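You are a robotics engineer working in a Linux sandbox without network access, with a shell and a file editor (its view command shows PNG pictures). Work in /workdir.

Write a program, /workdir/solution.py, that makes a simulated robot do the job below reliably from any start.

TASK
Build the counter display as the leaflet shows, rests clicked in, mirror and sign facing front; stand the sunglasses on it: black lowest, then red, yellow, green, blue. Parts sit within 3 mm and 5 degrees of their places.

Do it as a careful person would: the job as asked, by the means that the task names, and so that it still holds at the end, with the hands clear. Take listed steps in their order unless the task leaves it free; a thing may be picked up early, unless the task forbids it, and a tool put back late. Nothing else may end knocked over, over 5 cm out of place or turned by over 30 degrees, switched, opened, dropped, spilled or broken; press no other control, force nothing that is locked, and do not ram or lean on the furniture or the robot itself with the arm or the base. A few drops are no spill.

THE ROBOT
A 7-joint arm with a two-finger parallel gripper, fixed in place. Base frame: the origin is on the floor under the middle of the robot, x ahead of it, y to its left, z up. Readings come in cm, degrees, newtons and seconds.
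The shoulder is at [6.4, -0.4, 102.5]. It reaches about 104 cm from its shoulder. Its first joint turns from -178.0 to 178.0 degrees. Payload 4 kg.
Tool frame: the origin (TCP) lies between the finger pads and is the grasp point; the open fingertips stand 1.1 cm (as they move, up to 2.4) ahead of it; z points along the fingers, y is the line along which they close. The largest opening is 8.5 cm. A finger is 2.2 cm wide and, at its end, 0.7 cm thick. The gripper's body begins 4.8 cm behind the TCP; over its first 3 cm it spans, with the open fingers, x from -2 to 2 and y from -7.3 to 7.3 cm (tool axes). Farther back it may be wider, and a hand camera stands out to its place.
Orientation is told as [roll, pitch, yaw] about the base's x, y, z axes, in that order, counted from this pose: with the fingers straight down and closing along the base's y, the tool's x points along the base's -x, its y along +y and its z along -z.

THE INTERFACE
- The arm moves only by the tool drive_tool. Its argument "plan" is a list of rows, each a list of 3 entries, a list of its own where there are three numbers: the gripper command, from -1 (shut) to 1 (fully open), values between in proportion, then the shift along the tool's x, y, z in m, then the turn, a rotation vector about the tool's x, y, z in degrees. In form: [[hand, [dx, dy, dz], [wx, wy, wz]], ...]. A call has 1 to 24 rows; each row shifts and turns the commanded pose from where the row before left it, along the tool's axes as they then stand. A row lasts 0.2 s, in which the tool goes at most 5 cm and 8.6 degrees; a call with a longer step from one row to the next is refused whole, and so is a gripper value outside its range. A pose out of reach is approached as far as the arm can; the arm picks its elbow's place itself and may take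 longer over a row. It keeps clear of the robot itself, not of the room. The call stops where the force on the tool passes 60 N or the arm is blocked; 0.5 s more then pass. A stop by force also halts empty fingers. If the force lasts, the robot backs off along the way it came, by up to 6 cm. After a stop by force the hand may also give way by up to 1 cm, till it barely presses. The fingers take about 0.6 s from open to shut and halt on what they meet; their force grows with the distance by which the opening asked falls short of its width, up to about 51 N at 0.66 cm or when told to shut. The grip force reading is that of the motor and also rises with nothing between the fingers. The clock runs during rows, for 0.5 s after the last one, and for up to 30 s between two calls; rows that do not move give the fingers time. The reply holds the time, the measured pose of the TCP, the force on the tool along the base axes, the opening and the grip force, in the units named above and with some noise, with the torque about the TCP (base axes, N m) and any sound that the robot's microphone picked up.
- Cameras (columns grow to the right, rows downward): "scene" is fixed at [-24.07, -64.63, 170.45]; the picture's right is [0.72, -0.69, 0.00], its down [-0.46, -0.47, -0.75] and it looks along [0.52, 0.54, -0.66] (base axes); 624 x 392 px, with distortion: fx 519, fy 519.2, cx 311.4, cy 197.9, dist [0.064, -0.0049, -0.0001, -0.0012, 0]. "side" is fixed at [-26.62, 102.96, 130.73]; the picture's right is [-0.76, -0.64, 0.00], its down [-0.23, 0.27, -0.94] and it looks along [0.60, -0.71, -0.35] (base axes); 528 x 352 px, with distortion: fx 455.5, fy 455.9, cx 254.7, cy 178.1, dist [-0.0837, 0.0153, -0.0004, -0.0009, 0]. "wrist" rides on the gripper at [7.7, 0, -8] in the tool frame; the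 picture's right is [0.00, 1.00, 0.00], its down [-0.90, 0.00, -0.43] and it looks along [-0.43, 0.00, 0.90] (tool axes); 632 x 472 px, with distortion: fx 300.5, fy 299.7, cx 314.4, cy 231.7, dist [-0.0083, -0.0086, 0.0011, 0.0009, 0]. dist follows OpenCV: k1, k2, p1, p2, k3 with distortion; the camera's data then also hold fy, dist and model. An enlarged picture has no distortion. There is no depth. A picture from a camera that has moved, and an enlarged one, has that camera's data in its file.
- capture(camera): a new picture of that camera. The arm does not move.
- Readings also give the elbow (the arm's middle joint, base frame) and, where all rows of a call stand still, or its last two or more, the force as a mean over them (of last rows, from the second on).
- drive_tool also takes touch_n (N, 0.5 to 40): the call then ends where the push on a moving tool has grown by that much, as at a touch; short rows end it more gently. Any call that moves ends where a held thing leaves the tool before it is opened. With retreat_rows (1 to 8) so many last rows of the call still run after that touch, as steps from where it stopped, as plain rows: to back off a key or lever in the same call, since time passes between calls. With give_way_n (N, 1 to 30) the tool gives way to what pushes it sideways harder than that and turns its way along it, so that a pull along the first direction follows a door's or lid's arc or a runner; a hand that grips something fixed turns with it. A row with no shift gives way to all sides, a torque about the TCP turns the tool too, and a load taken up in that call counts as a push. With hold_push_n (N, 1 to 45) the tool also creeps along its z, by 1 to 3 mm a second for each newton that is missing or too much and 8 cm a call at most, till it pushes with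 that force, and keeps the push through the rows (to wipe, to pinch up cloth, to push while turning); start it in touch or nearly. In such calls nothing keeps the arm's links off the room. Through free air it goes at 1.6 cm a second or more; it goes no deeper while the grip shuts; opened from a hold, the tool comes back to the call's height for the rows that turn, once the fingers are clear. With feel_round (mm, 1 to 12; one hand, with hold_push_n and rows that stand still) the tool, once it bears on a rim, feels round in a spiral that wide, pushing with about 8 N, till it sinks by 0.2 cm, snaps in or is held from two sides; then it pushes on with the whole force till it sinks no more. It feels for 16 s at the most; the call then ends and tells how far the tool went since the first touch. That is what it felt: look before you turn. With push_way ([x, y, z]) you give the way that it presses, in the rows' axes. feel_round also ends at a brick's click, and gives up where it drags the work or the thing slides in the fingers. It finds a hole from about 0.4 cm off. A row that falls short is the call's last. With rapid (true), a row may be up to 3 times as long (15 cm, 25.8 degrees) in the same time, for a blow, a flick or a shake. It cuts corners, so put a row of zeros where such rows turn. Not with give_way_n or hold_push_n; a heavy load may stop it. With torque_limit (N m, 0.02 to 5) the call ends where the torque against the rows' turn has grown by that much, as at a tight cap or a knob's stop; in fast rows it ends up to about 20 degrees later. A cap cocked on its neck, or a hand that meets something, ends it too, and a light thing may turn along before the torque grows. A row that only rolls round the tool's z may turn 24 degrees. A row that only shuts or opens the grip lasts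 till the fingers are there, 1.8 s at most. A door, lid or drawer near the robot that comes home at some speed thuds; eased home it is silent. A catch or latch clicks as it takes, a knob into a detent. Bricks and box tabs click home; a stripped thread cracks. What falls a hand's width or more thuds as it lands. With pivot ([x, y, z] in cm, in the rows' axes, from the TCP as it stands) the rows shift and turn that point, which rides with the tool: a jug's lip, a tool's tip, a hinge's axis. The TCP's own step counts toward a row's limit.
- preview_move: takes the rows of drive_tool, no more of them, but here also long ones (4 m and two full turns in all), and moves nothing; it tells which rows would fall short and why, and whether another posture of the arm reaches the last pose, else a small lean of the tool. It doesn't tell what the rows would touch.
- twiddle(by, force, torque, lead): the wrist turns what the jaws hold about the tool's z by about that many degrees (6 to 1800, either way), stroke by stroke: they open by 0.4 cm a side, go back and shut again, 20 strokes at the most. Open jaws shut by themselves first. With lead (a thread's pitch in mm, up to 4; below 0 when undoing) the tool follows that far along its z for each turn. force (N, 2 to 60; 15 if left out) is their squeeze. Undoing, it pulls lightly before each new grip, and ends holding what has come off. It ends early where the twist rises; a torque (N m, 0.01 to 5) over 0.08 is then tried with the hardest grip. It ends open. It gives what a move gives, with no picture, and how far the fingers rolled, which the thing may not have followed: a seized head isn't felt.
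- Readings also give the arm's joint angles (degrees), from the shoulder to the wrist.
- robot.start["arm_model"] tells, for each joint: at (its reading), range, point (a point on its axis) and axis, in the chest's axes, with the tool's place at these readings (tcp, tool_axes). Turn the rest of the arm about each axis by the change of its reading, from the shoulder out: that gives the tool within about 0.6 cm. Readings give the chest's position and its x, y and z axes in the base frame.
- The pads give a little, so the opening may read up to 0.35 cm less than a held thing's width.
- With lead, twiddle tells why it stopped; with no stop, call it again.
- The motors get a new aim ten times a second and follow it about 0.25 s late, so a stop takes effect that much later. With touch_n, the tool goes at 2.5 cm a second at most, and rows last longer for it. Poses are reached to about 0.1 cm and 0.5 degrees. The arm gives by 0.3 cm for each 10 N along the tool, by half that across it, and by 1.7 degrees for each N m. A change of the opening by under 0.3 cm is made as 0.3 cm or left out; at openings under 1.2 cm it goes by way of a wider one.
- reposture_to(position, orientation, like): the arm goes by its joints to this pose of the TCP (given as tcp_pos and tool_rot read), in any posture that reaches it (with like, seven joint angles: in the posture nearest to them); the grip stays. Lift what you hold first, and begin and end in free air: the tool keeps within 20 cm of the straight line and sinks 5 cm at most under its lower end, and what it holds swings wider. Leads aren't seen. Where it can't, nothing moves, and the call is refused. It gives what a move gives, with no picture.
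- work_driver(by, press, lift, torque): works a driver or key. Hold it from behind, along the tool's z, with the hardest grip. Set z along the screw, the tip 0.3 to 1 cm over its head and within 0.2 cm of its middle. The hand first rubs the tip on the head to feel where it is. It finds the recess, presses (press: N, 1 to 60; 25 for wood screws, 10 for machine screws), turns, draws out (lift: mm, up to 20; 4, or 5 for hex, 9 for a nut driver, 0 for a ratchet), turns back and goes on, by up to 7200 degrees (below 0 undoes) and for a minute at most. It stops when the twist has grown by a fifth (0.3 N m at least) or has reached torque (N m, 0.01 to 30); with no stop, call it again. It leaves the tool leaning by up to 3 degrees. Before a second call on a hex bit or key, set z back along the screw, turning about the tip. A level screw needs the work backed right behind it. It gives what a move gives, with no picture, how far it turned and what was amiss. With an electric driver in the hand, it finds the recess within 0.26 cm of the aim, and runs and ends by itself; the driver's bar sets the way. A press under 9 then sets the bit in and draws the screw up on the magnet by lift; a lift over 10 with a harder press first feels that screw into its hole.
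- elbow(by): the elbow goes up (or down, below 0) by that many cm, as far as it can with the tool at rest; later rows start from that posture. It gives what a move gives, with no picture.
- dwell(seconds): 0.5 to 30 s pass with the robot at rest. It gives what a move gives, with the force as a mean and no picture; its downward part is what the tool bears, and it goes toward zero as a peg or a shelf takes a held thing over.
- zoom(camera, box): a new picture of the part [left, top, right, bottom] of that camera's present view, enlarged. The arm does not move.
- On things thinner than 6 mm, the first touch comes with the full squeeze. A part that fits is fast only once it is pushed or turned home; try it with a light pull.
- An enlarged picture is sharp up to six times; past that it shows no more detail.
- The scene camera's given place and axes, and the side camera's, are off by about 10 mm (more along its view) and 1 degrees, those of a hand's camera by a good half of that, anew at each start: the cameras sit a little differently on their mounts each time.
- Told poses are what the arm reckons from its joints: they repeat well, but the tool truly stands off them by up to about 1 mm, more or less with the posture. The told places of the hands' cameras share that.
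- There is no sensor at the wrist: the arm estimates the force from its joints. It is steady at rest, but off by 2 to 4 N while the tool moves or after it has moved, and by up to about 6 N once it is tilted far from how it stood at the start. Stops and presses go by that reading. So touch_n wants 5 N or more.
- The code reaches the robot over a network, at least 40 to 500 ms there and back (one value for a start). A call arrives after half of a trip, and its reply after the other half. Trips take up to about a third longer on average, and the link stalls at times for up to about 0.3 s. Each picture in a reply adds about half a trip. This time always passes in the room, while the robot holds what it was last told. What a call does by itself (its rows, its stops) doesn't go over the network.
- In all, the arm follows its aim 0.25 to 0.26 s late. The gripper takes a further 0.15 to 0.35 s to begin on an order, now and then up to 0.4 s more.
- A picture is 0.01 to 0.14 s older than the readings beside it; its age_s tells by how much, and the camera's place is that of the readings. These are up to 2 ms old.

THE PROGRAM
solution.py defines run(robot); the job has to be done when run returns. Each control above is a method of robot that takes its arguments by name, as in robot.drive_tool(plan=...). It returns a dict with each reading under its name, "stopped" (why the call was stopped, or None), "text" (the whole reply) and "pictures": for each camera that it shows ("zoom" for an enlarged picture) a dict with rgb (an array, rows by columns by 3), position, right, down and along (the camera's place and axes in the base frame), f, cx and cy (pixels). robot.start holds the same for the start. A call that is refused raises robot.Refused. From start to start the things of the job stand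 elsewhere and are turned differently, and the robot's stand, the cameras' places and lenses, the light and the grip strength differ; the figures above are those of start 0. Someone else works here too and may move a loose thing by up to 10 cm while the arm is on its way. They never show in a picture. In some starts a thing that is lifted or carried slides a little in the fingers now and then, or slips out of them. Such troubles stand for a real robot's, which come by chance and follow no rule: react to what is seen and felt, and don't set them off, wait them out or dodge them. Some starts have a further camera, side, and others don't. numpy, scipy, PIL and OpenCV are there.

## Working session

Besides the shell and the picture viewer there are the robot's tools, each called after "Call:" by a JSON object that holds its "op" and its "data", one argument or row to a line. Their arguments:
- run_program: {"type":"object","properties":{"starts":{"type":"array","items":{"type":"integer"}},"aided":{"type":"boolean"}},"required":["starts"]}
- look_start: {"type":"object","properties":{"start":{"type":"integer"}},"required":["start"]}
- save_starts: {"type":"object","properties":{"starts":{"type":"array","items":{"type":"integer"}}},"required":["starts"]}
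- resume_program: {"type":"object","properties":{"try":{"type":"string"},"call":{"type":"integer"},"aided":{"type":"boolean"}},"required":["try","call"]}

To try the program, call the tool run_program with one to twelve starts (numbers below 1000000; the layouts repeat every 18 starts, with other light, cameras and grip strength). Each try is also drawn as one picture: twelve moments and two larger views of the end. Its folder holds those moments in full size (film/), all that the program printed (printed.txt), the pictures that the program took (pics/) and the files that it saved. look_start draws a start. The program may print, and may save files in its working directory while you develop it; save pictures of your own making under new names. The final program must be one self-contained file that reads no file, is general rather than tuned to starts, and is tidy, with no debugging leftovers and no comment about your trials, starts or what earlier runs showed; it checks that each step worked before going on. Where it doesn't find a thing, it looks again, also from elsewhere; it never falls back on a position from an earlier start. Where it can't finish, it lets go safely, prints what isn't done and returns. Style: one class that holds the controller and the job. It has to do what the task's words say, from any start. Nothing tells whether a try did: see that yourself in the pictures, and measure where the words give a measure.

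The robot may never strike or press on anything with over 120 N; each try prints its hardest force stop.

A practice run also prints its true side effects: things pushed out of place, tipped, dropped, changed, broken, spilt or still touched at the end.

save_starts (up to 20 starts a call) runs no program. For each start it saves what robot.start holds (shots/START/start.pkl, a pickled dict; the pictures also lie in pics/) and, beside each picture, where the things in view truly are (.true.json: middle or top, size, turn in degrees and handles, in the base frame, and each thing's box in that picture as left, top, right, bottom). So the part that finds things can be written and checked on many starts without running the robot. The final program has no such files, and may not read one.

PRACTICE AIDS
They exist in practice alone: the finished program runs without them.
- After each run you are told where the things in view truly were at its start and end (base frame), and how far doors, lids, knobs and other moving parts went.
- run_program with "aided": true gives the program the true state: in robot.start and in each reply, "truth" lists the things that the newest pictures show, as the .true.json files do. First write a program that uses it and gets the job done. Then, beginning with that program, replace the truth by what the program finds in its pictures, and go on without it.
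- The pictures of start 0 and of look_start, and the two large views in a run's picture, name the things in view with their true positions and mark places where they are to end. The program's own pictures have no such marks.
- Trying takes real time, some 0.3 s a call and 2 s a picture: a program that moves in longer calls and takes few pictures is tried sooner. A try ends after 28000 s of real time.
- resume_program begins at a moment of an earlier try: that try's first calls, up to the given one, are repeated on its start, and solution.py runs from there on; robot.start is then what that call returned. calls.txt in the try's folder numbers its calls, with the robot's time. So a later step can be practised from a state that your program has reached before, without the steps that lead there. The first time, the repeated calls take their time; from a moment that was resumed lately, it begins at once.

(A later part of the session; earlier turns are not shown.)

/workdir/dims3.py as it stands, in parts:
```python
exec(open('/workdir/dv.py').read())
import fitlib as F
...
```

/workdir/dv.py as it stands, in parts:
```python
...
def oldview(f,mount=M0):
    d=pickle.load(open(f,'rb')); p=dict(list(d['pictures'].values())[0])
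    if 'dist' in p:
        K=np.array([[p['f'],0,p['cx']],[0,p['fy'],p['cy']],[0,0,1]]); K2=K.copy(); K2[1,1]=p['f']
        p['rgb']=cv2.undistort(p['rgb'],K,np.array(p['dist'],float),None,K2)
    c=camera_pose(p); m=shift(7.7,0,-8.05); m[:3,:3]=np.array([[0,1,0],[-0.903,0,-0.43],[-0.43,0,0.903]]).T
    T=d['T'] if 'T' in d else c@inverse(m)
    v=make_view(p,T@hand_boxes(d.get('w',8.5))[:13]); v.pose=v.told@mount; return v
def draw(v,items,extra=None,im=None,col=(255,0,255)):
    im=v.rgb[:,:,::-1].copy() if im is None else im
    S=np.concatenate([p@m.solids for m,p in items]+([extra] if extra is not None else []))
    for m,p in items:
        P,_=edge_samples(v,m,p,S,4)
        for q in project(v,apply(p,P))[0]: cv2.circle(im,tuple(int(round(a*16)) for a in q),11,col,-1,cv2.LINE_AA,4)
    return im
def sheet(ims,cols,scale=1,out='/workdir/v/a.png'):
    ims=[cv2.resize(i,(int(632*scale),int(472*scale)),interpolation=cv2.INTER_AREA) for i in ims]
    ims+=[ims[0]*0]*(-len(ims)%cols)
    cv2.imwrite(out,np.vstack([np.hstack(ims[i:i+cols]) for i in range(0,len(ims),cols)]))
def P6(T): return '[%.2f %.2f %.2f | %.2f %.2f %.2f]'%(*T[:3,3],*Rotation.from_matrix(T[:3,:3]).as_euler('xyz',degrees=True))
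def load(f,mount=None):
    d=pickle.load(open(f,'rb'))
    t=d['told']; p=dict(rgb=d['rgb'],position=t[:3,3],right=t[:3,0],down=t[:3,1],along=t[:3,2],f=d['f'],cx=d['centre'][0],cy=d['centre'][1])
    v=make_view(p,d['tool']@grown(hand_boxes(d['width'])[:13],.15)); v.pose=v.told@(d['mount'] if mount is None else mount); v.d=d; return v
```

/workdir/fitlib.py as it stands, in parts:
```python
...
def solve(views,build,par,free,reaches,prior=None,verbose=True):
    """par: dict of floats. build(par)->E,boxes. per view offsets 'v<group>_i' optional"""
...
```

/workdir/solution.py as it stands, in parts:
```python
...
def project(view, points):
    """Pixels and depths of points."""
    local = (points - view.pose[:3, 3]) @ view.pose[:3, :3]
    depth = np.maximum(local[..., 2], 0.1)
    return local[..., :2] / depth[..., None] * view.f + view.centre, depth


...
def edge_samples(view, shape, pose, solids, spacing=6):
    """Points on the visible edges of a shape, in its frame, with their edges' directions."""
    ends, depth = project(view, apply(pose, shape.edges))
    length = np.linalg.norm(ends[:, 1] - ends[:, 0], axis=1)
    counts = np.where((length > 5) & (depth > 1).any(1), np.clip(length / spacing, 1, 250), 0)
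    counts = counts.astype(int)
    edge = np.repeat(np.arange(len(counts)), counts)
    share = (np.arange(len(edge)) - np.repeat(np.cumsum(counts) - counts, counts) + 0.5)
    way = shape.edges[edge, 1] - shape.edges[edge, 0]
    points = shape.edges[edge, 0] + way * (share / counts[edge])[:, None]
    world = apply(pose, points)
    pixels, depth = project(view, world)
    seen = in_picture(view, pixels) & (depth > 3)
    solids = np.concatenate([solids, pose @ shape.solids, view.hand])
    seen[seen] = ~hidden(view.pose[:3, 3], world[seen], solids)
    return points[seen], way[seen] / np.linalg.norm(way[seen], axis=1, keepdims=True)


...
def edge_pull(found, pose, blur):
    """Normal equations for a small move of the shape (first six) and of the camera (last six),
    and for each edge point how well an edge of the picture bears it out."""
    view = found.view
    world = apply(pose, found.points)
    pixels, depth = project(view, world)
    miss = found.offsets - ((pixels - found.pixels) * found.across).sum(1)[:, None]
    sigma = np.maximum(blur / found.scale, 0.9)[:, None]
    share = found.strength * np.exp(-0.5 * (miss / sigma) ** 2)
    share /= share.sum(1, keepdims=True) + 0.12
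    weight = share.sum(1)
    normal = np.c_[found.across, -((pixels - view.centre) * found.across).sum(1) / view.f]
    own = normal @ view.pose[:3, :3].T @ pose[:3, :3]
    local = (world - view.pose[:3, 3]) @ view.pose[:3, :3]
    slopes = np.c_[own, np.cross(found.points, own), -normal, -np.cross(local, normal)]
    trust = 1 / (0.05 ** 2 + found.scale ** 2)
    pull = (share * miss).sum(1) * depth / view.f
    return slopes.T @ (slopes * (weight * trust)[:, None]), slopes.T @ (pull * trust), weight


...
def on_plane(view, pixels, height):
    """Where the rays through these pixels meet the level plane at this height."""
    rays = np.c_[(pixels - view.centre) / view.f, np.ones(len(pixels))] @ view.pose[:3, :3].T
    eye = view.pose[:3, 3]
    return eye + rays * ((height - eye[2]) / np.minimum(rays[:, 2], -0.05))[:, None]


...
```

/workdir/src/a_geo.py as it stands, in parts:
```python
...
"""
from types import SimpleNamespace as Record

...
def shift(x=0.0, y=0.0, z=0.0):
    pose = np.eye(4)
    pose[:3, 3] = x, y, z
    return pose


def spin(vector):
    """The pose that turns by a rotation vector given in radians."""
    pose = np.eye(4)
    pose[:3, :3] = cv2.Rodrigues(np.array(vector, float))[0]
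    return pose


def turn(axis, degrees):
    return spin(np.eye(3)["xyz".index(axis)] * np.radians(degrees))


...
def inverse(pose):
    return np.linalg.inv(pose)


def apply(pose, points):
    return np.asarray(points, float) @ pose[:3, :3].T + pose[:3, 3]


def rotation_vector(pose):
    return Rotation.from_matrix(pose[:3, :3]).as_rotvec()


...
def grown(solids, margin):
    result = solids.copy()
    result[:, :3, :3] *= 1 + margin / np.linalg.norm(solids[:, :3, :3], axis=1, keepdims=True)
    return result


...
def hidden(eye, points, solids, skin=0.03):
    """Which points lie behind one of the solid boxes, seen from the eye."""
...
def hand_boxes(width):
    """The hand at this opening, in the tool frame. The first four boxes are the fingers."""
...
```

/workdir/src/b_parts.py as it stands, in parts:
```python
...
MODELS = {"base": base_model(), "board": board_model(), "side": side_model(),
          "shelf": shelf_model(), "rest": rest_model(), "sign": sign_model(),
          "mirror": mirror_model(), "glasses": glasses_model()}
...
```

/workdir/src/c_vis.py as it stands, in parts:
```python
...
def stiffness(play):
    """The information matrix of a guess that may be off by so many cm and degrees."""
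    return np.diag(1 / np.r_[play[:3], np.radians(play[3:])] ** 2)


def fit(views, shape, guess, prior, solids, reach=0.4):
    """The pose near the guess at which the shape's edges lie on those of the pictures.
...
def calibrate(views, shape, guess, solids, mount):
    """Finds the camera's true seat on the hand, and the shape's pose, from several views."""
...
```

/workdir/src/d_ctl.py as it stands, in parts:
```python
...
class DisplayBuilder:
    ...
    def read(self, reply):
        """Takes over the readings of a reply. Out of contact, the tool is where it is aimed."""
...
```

View /workdir/v/a.png

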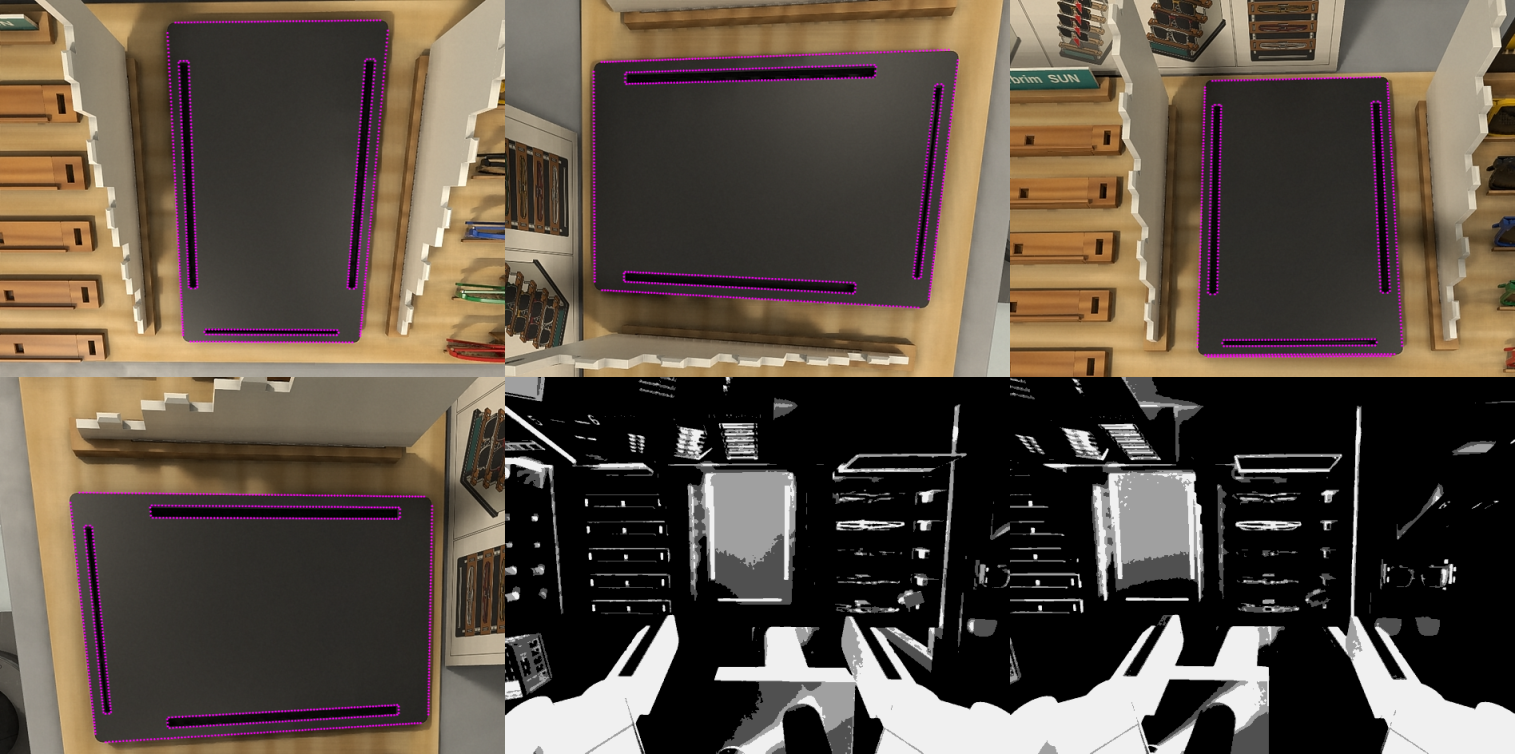

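```bash
cd /workdir && cat > t.py <<'EOF'
exec(open('dv.py').read())
V=[load(f,np.eye(4)) for f in sorted(glob.glob('runs/014_start14/v*.pkl'))]
B=shift(50.3,12.5,76.5)
S=np.concatenate([B@shift(-.2,y,-1.5)@MODELS['side'].solids for y in(-13.7,13.7)])
B,mount,sup=calibrate(V[3:9],MODELS['base'],B,S,np.eye(4))
for v in V: v.pose=v.told@mount
K=B@shift(0,0,-1.6)
homes=[('side',shift(-.2,y,.1)) for y in(-13.7,13.7)]+[('shelf',shift(-15.5+6*k,28,0)) for k in range(5)]+[('sign',shift(14.5,28,.1)),('mirror',shift(14.5,-28.5,.1))]
homes+=[('glasses',shift(-15.3+6*k,-25.2,0)@turn('y',4)) for k in range(5)]+[('rest',shift(-15+6*k,-38,.9)) for k in range(1,5)]
S=np.concatenate([K@p@MODELS[k].solids for k,p in homes]+[B@MODELS['base'].solids])
r=fit(V[3:13],MODELS['board'],K,stiffness([1,1,.5,.5,.5,2]),S,.6); K=r.pose; print('board',P6(K),r.support,r.count,'base in board',P6(inverse(K)@B))
items=[]
for i,(k,p) in enumerate(homes):
    S=np.concatenate([K@q@MODELS[kk].solids for j,(kk,q) in enumerate(homes) if j!=i]+[B@MODELS['base'].solids,K@MODELS['board'].solids])
    r=fit(V[3:13],MODELS[k],K@p,stiffness([1,1,.3,2,2,3]),S,.5); items.append((MODELS[k],r.pose)); print(k,P6(r.pose),P6(inverse(K@p)@r.pose),round(r.support,2),r.count)
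items+=[(MODELS['board'],K),(MODELS['base'],B)]
sheet([draw(V[i],items) for i in(10,11,12,5)],2,1.2)
EOF
python3 t.py
```

```text
board [50.29 12.64 75.08 | -0.20 0.53 -0.12] 0.6191468001325997 5090 base in board [-0.04 -0.01 1.62 | 0.11 -0.35 -0.27]
side [49.87 -1.06 75.26 | 0.11 0.27 -0.62] [-0.19 -0.01 0.03 | 0.32 -0.25 -0.49] 0.71 1064
side [50.11 26.33 75.24 | -0.02 -0.05 -0.44] [-0.01 -0.02 0.10 | 0.19 -0.58 -0.32] 0.76 1358
shelf [35.25 40.72 75.21 | 0.10 -18.59 0.42] [0.40 0.04 0.08 | 0.31 -19.12 0.47] 0.5 430
shelf [40.80 40.53 75.54 | -0.39 7.96 -0.55] [-0.05 -0.13 0.46 | -0.18 7.43 -0.40] 0.59 565
shelf [46.98 40.61 75.17 | -0.55 -0.06 -0.87] [0.13 -0.04 0.16 | -0.34 -0.58 -0.75] 0.63 619
shelf [53.14 40.62 74.91 | -1.27 -1.53 -1.20] [0.29 -0.02 -0.05 | -1.05 -2.05 -1.08] 0.6 619
shelf [58.77 40.53 75.22 | -0.24 2.18 0.13] [-0.08 -0.10 0.31 | -0.04 1.66 0.26] 0.63 641
sign [65.12 40.50 74.72 | 0.17 -1.24 -0.17] [0.28 -0.11 -0.23 | 0.38 -1.76 -0.06] 0.77 192
mirror [64.13 -16.40 75.16 | -2.58 3.23 -0.59] [-0.60 -0.51 0.00 | -2.38 2.71 -0.46] 0.7 34
glasses [34.82 -12.32 75.05 | 1.79 5.41 -0.60] [-0.10 0.20 -0.27 | 2.03 0.89 -0.45] 0.58 250
glasses [41.12 -12.52 74.84 | -0.27 2.14 -1.02] [0.21 0.02 -0.40 | 0.00 -2.38 -0.89] 0.58 286
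glasses [46.89 -12.71 75.56 | -3.93 4.83 -1.40] [-0.07 -0.16 0.35 | -3.63 0.31 -1.25] 0.47 379
glasses [52.86 -12.69 75.43 | -1.98 4.69 -0.82] [-0.09 -0.13 0.28 | -1.72 0.17 -0.68] 0.49 449
glasses [58.82 -12.70 75.37 | 0.24 4.27 -0.09] [-0.14 -0.13 0.27 | 0.44 -0.25 0.04] 0.44 244
rest [41.21 -25.29 75.73 | 0.39 0.77 -1.10] [-0.00 0.05 -0.48 | 0.61 0.24 -0.97] 0.77 86
rest [47.26 -25.32 75.63 | 0.97 1.13 -0.30] [0.05 0.03 -0.51 | 1.18 0.61 -0.17] 0.74 103
rest [53.37 -25.38 75.57 | 0.59 1.22 -0.67] [0.16 -0.02 -0.52 | 0.80 0.69 -0.54] 0.76 110
rest [59.28 -25.40 75.77 | 0.44 0.77 -0.76] [0.07 -0.02 -0.26 | 0.65 0.25 -0.64] 0.77 60
```

View /workdir/v/a.png

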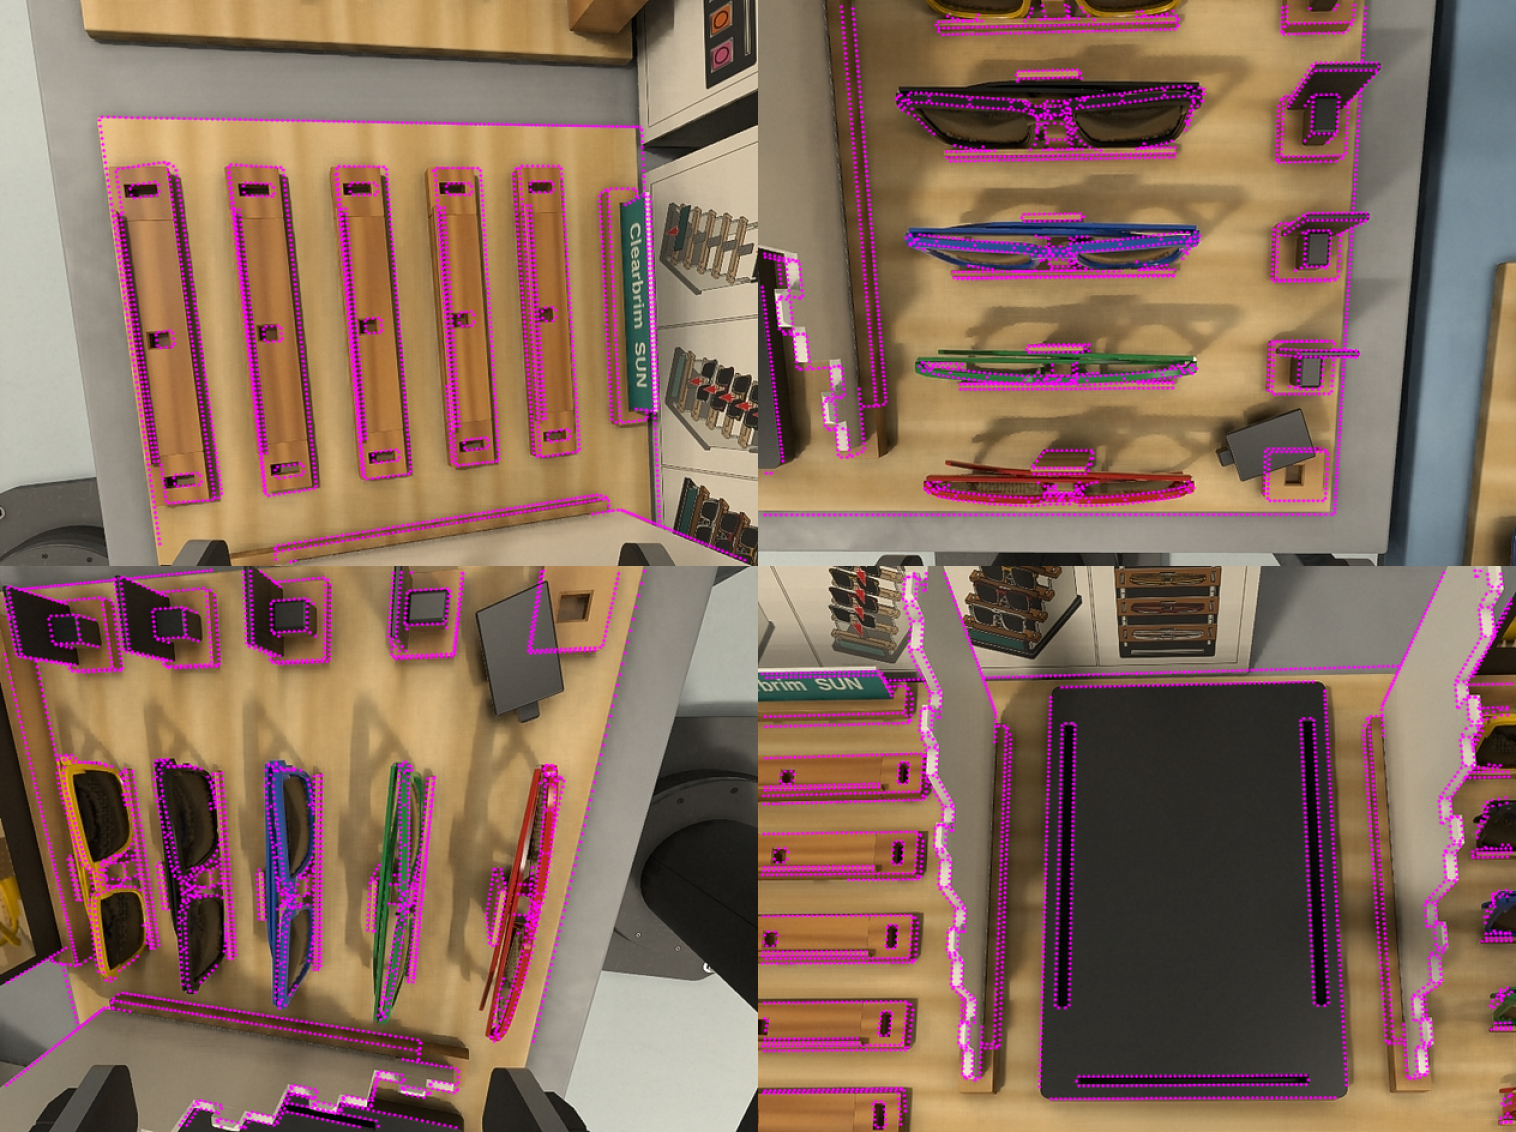

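```bash
cd /workdir && cat > t.py <<'EOF'
exec(open('dv.py').read())
V=[load(f,np.eye(4)) for f in sorted(glob.glob('runs/014_start14/v*.pkl'))]
ims=[]
for i in(10,11):
    c=cv2.GaussianBlur(np.log(V[i].rgb.astype(np.float32)+6),(0,0),1)
    rg=c[...,0]-c[...,1]; gb=c[...,1]-c[...,2]
    ims.append(V[i].rgb[:,:,::-1])
    for a,lo,hi in((rg,0,.6),(gb,0,1.0)): ims.append(cv2.applyColorMap(np.clip((a-lo)/(hi-lo)*255,0,255).astype(np.uint8),cv2.COLORMAP_TURBO))
sheet(ims,3,.8)
EOF
python3 t.py
```

```text
(no output)
```

View /workdir/v/a.png

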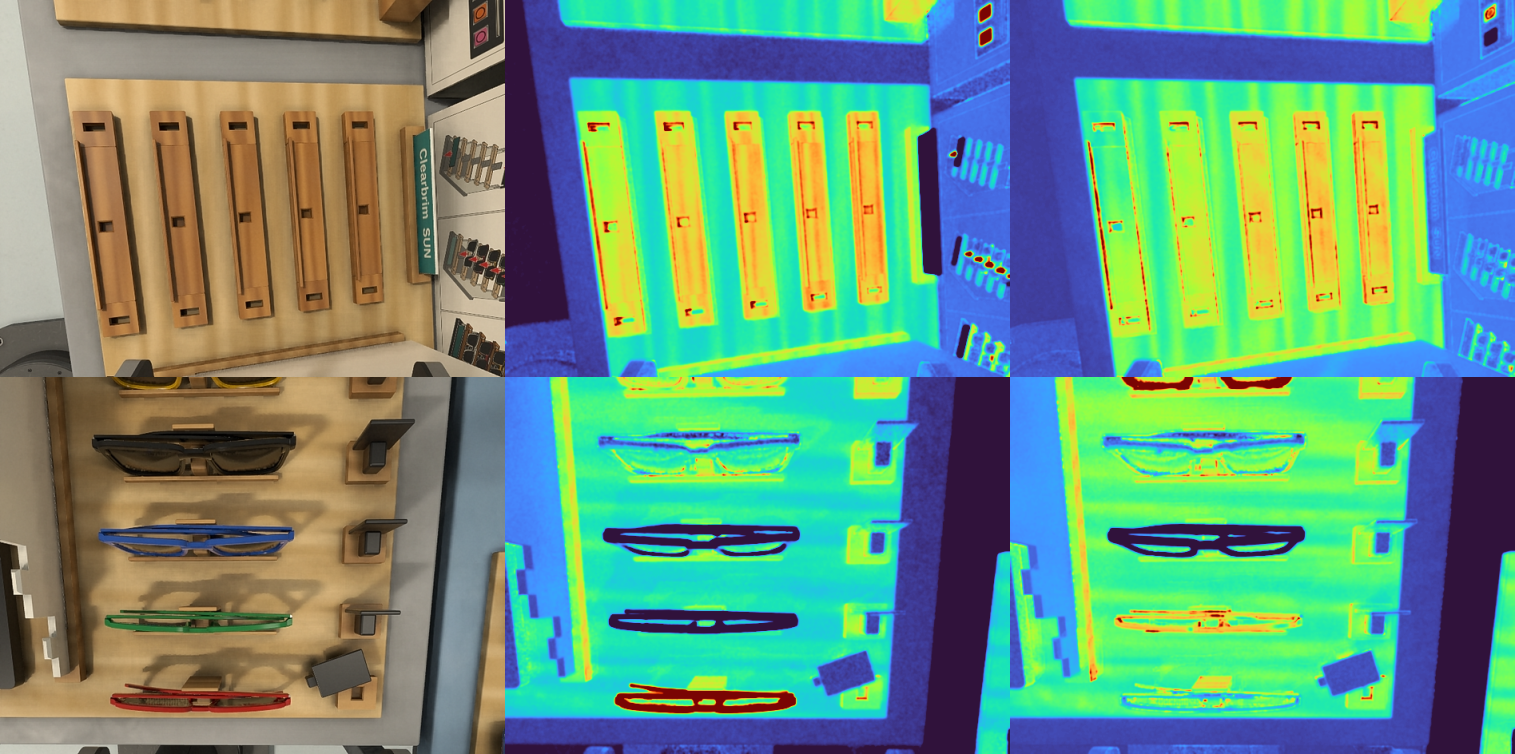

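```bash
cd /workdir && cat > src/c_vis.py <<'EOF'


# ---------------------------------------------------------------------------- vision


def camera_pose(picture):
    axes = np.array([picture["right"], picture["down"], picture["along"]]).T
    pose = shift(*picture["position"])
    pose[:3, :3] = Rotation.from_matrix(axes).as_matrix()
    return pose


def make_view(picture, hand, wood):
    """A pinhole picture, ready for measuring, with the hand's boxes and the tray's colour."""
    told = camera_pose(picture)
    return Record(rgb=picture["rgb"], told=told, pose=told, f=picture["f"], hand=hand, wood=wood,
                  smooth=cv2.GaussianBlur(picture["rgb"].astype(np.float32), (0, 0), 0.8),
                  centre=np.array([picture["cx"], picture["cy"]]))


def tones(rgb):
    """Brightness, redness and yellowness as logarithms; shadows hardly change the last two."""
    red, green, blue = np.moveaxis(np.log(rgb + 6), -1, 0)
    return np.stack([(red + green + blue) / 3, red - green, green - blue], -1)


def likeness(rgb, tint, wood):
    """How well colours match a tint, from 0 to 1."""
    relative = tones(rgb) - wood
    inside = np.minimum(relative - tint[0::2], tint[1::2] - relative) / (0.3, 0.06, 0.1)
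    return np.clip(inside.min(-1) + 0.5, 0, 1)


def project(view, points):
    """Pixels and depths of points."""
    local = (points - view.pose[:3, 3]) @ view.pose[:3, :3]
    depth = np.maximum(local[..., 2], 0.1)
    return local[..., :2] / depth[..., None] * view.f + view.centre, depth


def in_picture(view, pixels, border=3):
    size = np.array(view.rgb.shape[1::-1])
    return ((pixels > border) & (pixels < size - 1 - border)).all(-1)


def sample(image, pixels):
    return cv2.remap(image, pixels.astype(np.float32), None, cv2.INTER_LINEAR,
                     borderMode=cv2.BORDER_REPLICATE)


def visible(view, points, solids):
    pixels, depth = project(view, points)
    seen = in_picture(view, pixels) & (depth > 3)
    seen[seen] = ~hidden(view.pose[:3, 3], points[seen], np.concatenate([solids, view.hand]))
    return seen


def edge_samples(view, shape, pose, solids, spacing=6):
    """Points on the visible edges of a shape, in its frame, with their edges' directions."""
    ends, depth = project(view, apply(pose, shape.edges))
    length = np.linalg.norm(ends[:, 1] - ends[:, 0], axis=1)
    counts = np.where((length > 5) & (depth > 1).any(1), np.clip(length / spacing, 1, 250), 0)
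    counts = counts.astype(int)
    edge = np.repeat(np.arange(len(counts)), counts)
    share = (np.arange(len(edge)) - np.repeat(np.cumsum(counts) - counts, counts) + 0.5)
    way = shape.edges[edge, 1] - shape.edges[edge, 0]
    points = shape.edges[edge, 0] + way * (share / counts[edge])[:, None]
    seen = visible(view, apply(pose, points), np.concatenate([solids, pose @ shape.solids]))
    return points[seen], way[seen] / np.linalg.norm(way[seen], axis=1, keepdims=True)


def edge_candidates(view, shape, pose, solids, reach):
    """For points on a shape's edges, the picture's edges within reach that border on its tint."""
    points, ways = edge_samples(view, shape, pose, solids)
    if not len(points):
        return None
    pixels, depth = project(view, apply(pose, points))
    along = project(view, apply(pose, points + 0.01 * ways))[0] - pixels
    along /= np.maximum(np.linalg.norm(along, axis=1, keepdims=True), 1e-9)
    across = along[:, ::-1] * (-1, 1)
    span = int(np.clip(reach * view.f / np.median(depth), 3, 70)) + 3
    steps = np.arange(-span, span + 1)
    line = pixels[:, None] + steps[:, None] * across[:, None]
    profile = sum(sample(view.smooth, line + offset * along[:, None])
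                  for offset in (-2.4, -1.2, 0, 1.2, 2.4)) / 5
    slope = np.linalg.norm(profile[:, 3:-1] - profile[:, 1:-3], axis=2) / 2
    before, here, after = slope[:, :-2], slope[:, 1:-1], slope[:, 2:]
    contrast = (here - 2 * np.percentile(slope, 30)) / (profile[:, 3:-3].mean(2) + 25)
    peak = (here > before) & (here >= after) & (contrast > 0.008)
    offsets = steps[3:-3] + 0.5 * (before - after) / np.minimum(before - 2 * here + after, -1e-9)
    strength = np.where(peak, np.clip(contrast / 0.08, 0.05, 1) ** 0.7, 0)
    if view.wood is not None:
        match = likeness(profile, np.array(shape.tint), view.wood)
        strength *= 0.04 + 0.96 * np.max([match[:, k:k + len(steps) - 6] for k in (0, 1, 5, 6)], 0)
    return Record(view=view, points=points, pixels=pixels, across=across, strength=strength,
                  offsets=np.where(peak, offsets, 0), scale=depth / view.f)


def edge_pull(found, pose, blur):
    """Normal equations for a small move of the shape (first six) and of the camera (last six),
    and for each edge point how well an edge of the picture bears it out."""
    view = found.view
    world = apply(pose, found.points)
    pixels, depth = project(view, world)
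    miss = found.offsets - ((pixels - found.pixels) * found.across).sum(1)[:, None]
    sigma = np.maximum(blur / found.scale, 0.9)[:, None]
    share = found.strength * np.exp(-0.5 * (miss / sigma) ** 2)
    share /= share.sum(1, keepdims=True) + 0.12
    weight = share.sum(1)
    normal = np.c_[found.across, -((pixels - view.centre) * found.across).sum(1) / view.f]
    own = normal @ view.pose[:3, :3].T @ pose[:3, :3]
    local = (world - view.pose[:3, 3]) @ view.pose[:3, :3]
    slopes = np.c_[own, np.cross(found.points, own), -normal, -np.cross(local, normal)]
    trust = 0.15 / (0.05 ** 2 + found.scale ** 2 + blur ** 2)
    pull = (share * miss).sum(1) * depth / view.f
    return slopes.T @ (slopes * (weight * trust)[:, None]), slopes.T @ (pull * trust), weight


def twist(vector):
    return shift(*vector[:3]) @ spin(vector[3:])


def untwist(pose):
    return np.r_[pose[:3, 3], rotation_vector(pose)]


def stiffness(play, frame=np.eye(4)):
    """The information matrix of a guess that may be off by so many cm and degrees, along and
    about the axes of a frame that is given in the guess's own."""
    back = inverse(frame)
    change = np.kron(np.eye(2), back[:3, :3])
    change[:3, 3:] = np.cross(back[:3, 3], back[:3, :3].T).T
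    return change.T @ np.diag(1 / np.r_[play[:3], np.radians(play[3:])] ** 2) @ change


def gather(views, shapes, pose, solids, reach):
    found = [edge_candidates(view, shape, pose, solids, reach) for view in views for shape in shapes]
    return [item for item in found if item]


def fit(views, shapes, guess, prior, solids, reach=0.4):
    """The pose near the guess at which the shapes' edges lie on those of the pictures, with the
    share of visible edge that was found and the number of visible edge points."""
    pose = guess
    for distance in (reach, min(reach, max(reach / 2.5, 0.2)), 0.1):
        found = gather(views, shapes, pose, solids, distance)
        if not found:
            return Record(pose=guess, support=0.0, count=0)
        for blur in np.geomspace(distance / 2, distance / 5, 6):
            pulls = [edge_pull(item, pose, blur) for item in found]
            information = prior + sum(pull[0][:6, :6] for pull in pulls)
            push = sum(pull[1][:6] for pull in pulls) - prior @ untwist(inverse(guess) @ pose)
            pose = pose @ twist(np.linalg.solve(information, push))
    weights = np.concatenate([pull[2] for pull in pulls])
    return Record(pose=pose, support=weights.mean(), count=len(weights))


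def calibrate(views, shapes, guess, solids, mount, reaches):
    """Finds the camera's true seat on the hand, and the shapes' pose, from several views."""
    pose, pulls = guess, []
    prior = np.diag(1 / np.r_[[5] * 3, np.radians([0.1, 0.1, 5]), [0.4] * 3, np.radians([0.6] * 3)] ** 2)
    for distance in reaches:
        for view in views:
            view.pose = view.told @ mount
        found = gather(views, shapes, pose, solids, distance)
        for blur in np.geomspace(distance / 2, distance / 5, 6):
            pulls = [edge_pull(item, pose, blur) for item in found]
            offset = np.r_[untwist(inverse(guess) @ pose), untwist(mount)]
            step = np.linalg.solve(prior + sum(pull[0] for pull in pulls),
                                   sum(pull[1] for pull in pulls) - prior @ offset)
            pose, mount = pose @ twist(step[:6]), mount @ twist(step[6:])
            for view in views:
                view.pose = view.told @ mount
    return pose, mount, np.concatenate([pull[2] for pull in pulls] + [[0]]).mean()


def on_plane(view, pixels, height):
    """Where the rays through these pixels meet the level plane at this height."""
    rays = np.c_[(pixels - view.centre) / view.f, np.ones(len(pixels))] @ view.pose[:3, :3].T
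    eye = view.pose[:3, 3]
    return eye + rays * ((height - eye[2]) / np.minimum(rays[:, 2], -0.05))[:, None]


def base_guesses(view):
    """Poses of the dark, colourless rectangles in a view that have the base's proportions."""
    bright, _, yellow = np.moveaxis(tones(cv2.GaussianBlur(view.smooth, (0, 0), 1.5)), -1, 0)
    eye, guesses = view.pose[:3, 3], []
    for darker, paler in itertools.product((0.35, 0.6, 0.85), (0.12, 0.25)):
        mask = (bright < np.percentile(bright, 70) - darker) & (yellow < np.percentile(yellow, 90) - paler)
        mask = cv2.morphologyEx(mask.astype(np.uint8), cv2.MORPH_OPEN, np.ones((5, 5), np.uint8))
        for contour in cv2.findContours(mask, cv2.RETR_EXTERNAL, cv2.CHAIN_APPROX_NONE)[0]:
            pixels = contour[:, 0].astype(float)
            if cv2.contourArea(contour) < 3000 or not in_picture(view, pixels).all():
                continue
            flat = on_plane(view, pixels, eye[2] - 50)[:, :2].astype(np.float32)
            middle, size, angle = cv2.minAreaRect(flat)
            if not 1.35 < max(size) / min(size) < 1.75 or cv2.contourArea(flat) < 0.8 * np.prod(size):
                continue
            angle = (angle + (90 if size[0] < size[1] else 0) + 90) % 180 - 90
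            centre = eye + (np.r_[middle, eye[2] - 50] - eye) * np.sqrt(29 * 19 / np.prod(size))
            guesses.append(shift(*centre) @ turn("z", angle))
    return guesses


def moved(shape, pose):
    """The shape as seen from a frame in which it has this pose."""
    return Record(solids=pose @ shape.solids, edges=apply(pose, shape.edges), tint=shape.tint)
EOF
python3 - <<'EOF'
import re
p='/workdir/src/a_geo.py'; s=open(p).read(); s=s.replace('from types import','import itertools\nfrom types import'); open(p,'w').write(s)
p='/workdir/dv.py'; s=open(p).read()
s=s.replace("v=make_view(p,d['tool']@grown(hand_boxes(d['width'])[:13],.15))","v=make_view(p,d['tool']@grown(hand_boxes(d['width'])[:13],.15),d.get('wood'))").replace("[:13]); v.pose=v.told@mount","[:13],None); v.pose=v.told@mount")
open(p,'w').write(s)
EOF
cat > t.py <<'EOF'
exec(open('dv.py').read())
V=[load(f,np.eye(4)) for f in sorted(glob.glob('runs/014_start14/v*.pkl'))]
for v in V[:3]: print([P6(g) for g in base_guesses(v)][:3])
B=shift(50.3,12.5,76.5)
S=np.concatenate([B@shift(-.2,y,-1.5)@MODELS['side'].solids for y in(-13.7,13.7)])
B,mount,sup=calibrate(V[:9],[MODELS['base']],B,S,np.eye(4),(1.6,1,.6,.3,.15,.1)); print(P6(B),P6(mount),sup)
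for v in V: v.pose=v.told@mount
K=B@shift(0,0,-1.6)
homes=[('side',shift(-.2,y,.1)) for y in(-13.7,13.7)]+[('shelf',shift(-15.5+6*k,28,0)) for k in range(5)]+[('sign',shift(14.5,28,.1)),('mirror',shift(14.5,-28.5,.1))]
homes+=[('glasses',shift(-15.3+6*k,-25.2,0)@turn('y',4)) for k in range(5)]+[('rest',shift(-15+6*k,-38,.9)) for k in range(1,5)]+[('base',shift(0,0,1.6)),('board',np.eye(4))]
S=np.concatenate([K@p@MODELS[k].solids for k,p in homes])
rng=np.random.default_rng(0)
def tn(P,S):
    out=[]
    for v in V[:13]:
        s=visible(v,P,S)
        if s.any(): out.append(tones(sample(v.smooth,project(v,P[s])[0][None])[0]))
    return np.concatenate(out)
P=apply(K,np.c_[rng.uniform(-17,17,3000),rng.uniform(-40,40,3000),np.zeros(3000)]); T=tn(P,S); wood=np.median(T,0); print('wood',wood,np.percentile(T-wood,[3,15,85,97],axis=0).T.ravel())
for i,(k,p) in enumerate(homes[:-1]):
    m=MODELS[k]; So=np.concatenate([K@q@MODELS[kk].solids for j,(kk,q) in enumerate(homes) if j!=i])
    if k=='glasses': e=m.edges[(m.edges[...,2]>4.5).all(1)].mean(1); P=e*(0,1,1)+np.c_[.0135*e[:,1]**2-.35,0*e[:,0],0*e[:,0]-.25]
    else: P=np.concatenate([apply(b,rng.uniform(-.6,.6,(60,3))) for b in m.solids])
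    print(k,np.percentile(tn(apply(K@p,P),So)-wood,[3,15,85,97],axis=0).T.ravel())
EOF
python3 t.py
```

```text
['[49.82 11.85 76.83 | 0.00 0.00 0.22]', '[49.85 11.91 75.22 | 0.00 0.00 -0.09]', '[50.01 11.87 76.45 | 0.00 0.00 -0.19]']
['[50.01 11.93 76.03 | 0.00 0.00 0.52]', '[49.93 12.36 74.88 | 0.00 0.00 -0.18]', '[51.45 13.76 71.97 | 0.00 0.00 -0.05]']
['[49.85 12.12 77.41 | 0.00 0.00 0.24]', '[49.88 11.51 75.84 | 0.00 0.00 0.24]', '[49.95 12.06 77.11 | 0.00 0.00 0.16]']
[50.29 12.61 76.69 | -0.05 0.07 0.15] [-0.05 -0.29 -0.40 | 0.11 -0.80 -0.23] 0.7706671218568548
wood [4.82 0.2  0.41] [-0.84 -0.44  0.19  0.31 -0.13 -0.03  0.03  0.09 -0.26 -0.05  0.05  0.11]
side [-0.15  0.04  0.38  0.55 -0.15 -0.15 -0.1  -0.08 -0.29 -0.29 -0.21 -0.19]
side [-0.22 -0.09  0.4   0.55 -0.16 -0.15 -0.09 -0.07 -0.3  -0.29 -0.21 -0.19]
shelf [-0.54 -0.19  0.1   0.25  0.    0.04  0.16  0.21 -0.17 -0.11  0.11  0.21]
shelf [-0.59 -0.28 -0.05  0.05  0.07  0.1   0.18  0.21 -0.03 -0.    0.15  0.2 ]
shelf [-0.74 -0.3  -0.06  0.02  0.08  0.11  0.19  0.24  0.01  0.06  0.21  0.3 ]
shelf [-0.61 -0.27 -0.05  0.    0.08  0.11  0.21  0.23  0.03  0.06  0.24  0.3 ]
shelf [-0.78 -0.38 -0.16 -0.1   0.13  0.15  0.22  0.26  0.07  0.11  0.24  0.32]
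sign [-0.77 -0.49  0.11  0.25 -0.86 -0.66 -0.23 -0.19 -0.29 -0.27 -0.22 -0.18]
mirror [-1.59 -1.24 -0.01  0.18 -0.02 -0.01  0.11  0.13 -0.1  -0.03  0.14  0.21]
glasses [-1.28 -0.87 -0.57 -0.48  0.39  0.57  1.02  1.12 -0.23 -0.14  0.02  0.12]
glasses [-0.74 -0.59  0.02  0.21 -1.12 -1.04 -0.32 -0.21 -0.24 -0.12  0.23  0.25]
glasses [-0.58 -0.48 -0.31 -0.23 -0.72 -0.69 -0.26 -0.19 -1.   -0.98 -0.67 -0.58]
glasses [-1.44 -1.28 -0.92 -0.45 -0.17 -0.15  0.03  0.05 -0.31 -0.28  0.02  0.1 ]
glasses [-0.61 -0.38 -0.02  0.01  0.04  0.05  0.08  0.11  0.54  0.66  1.42  1.68]
rest [-1.25 -0.83 -0.27 -0.22 -0.17 -0.16 -0.01  0.02 -0.33 -0.32 -0.06 -0.02]
rest [-1.56 -1.26 -0.38 -0.18 -0.17 -0.16  0.03  0.04 -0.33 -0.32 -0.05 -0.02]
rest [-1.63 -1.43 -0.6  -0.38 -0.18 -0.17 -0.02  0.05 -0.34 -0.33 -0.14 -0.01]
rest [-1.67 -1.49 -0.73 -0.66 -0.18 -0.17 -0.02  0.05 -0.35 -0.33 -0.1  -0.02]
base [-0.98 -0.94 -0.62 -0.47 -0.19 -0.18 -0.16 -0.15 -0.35 -0.34 -0.32 -0.31]
```

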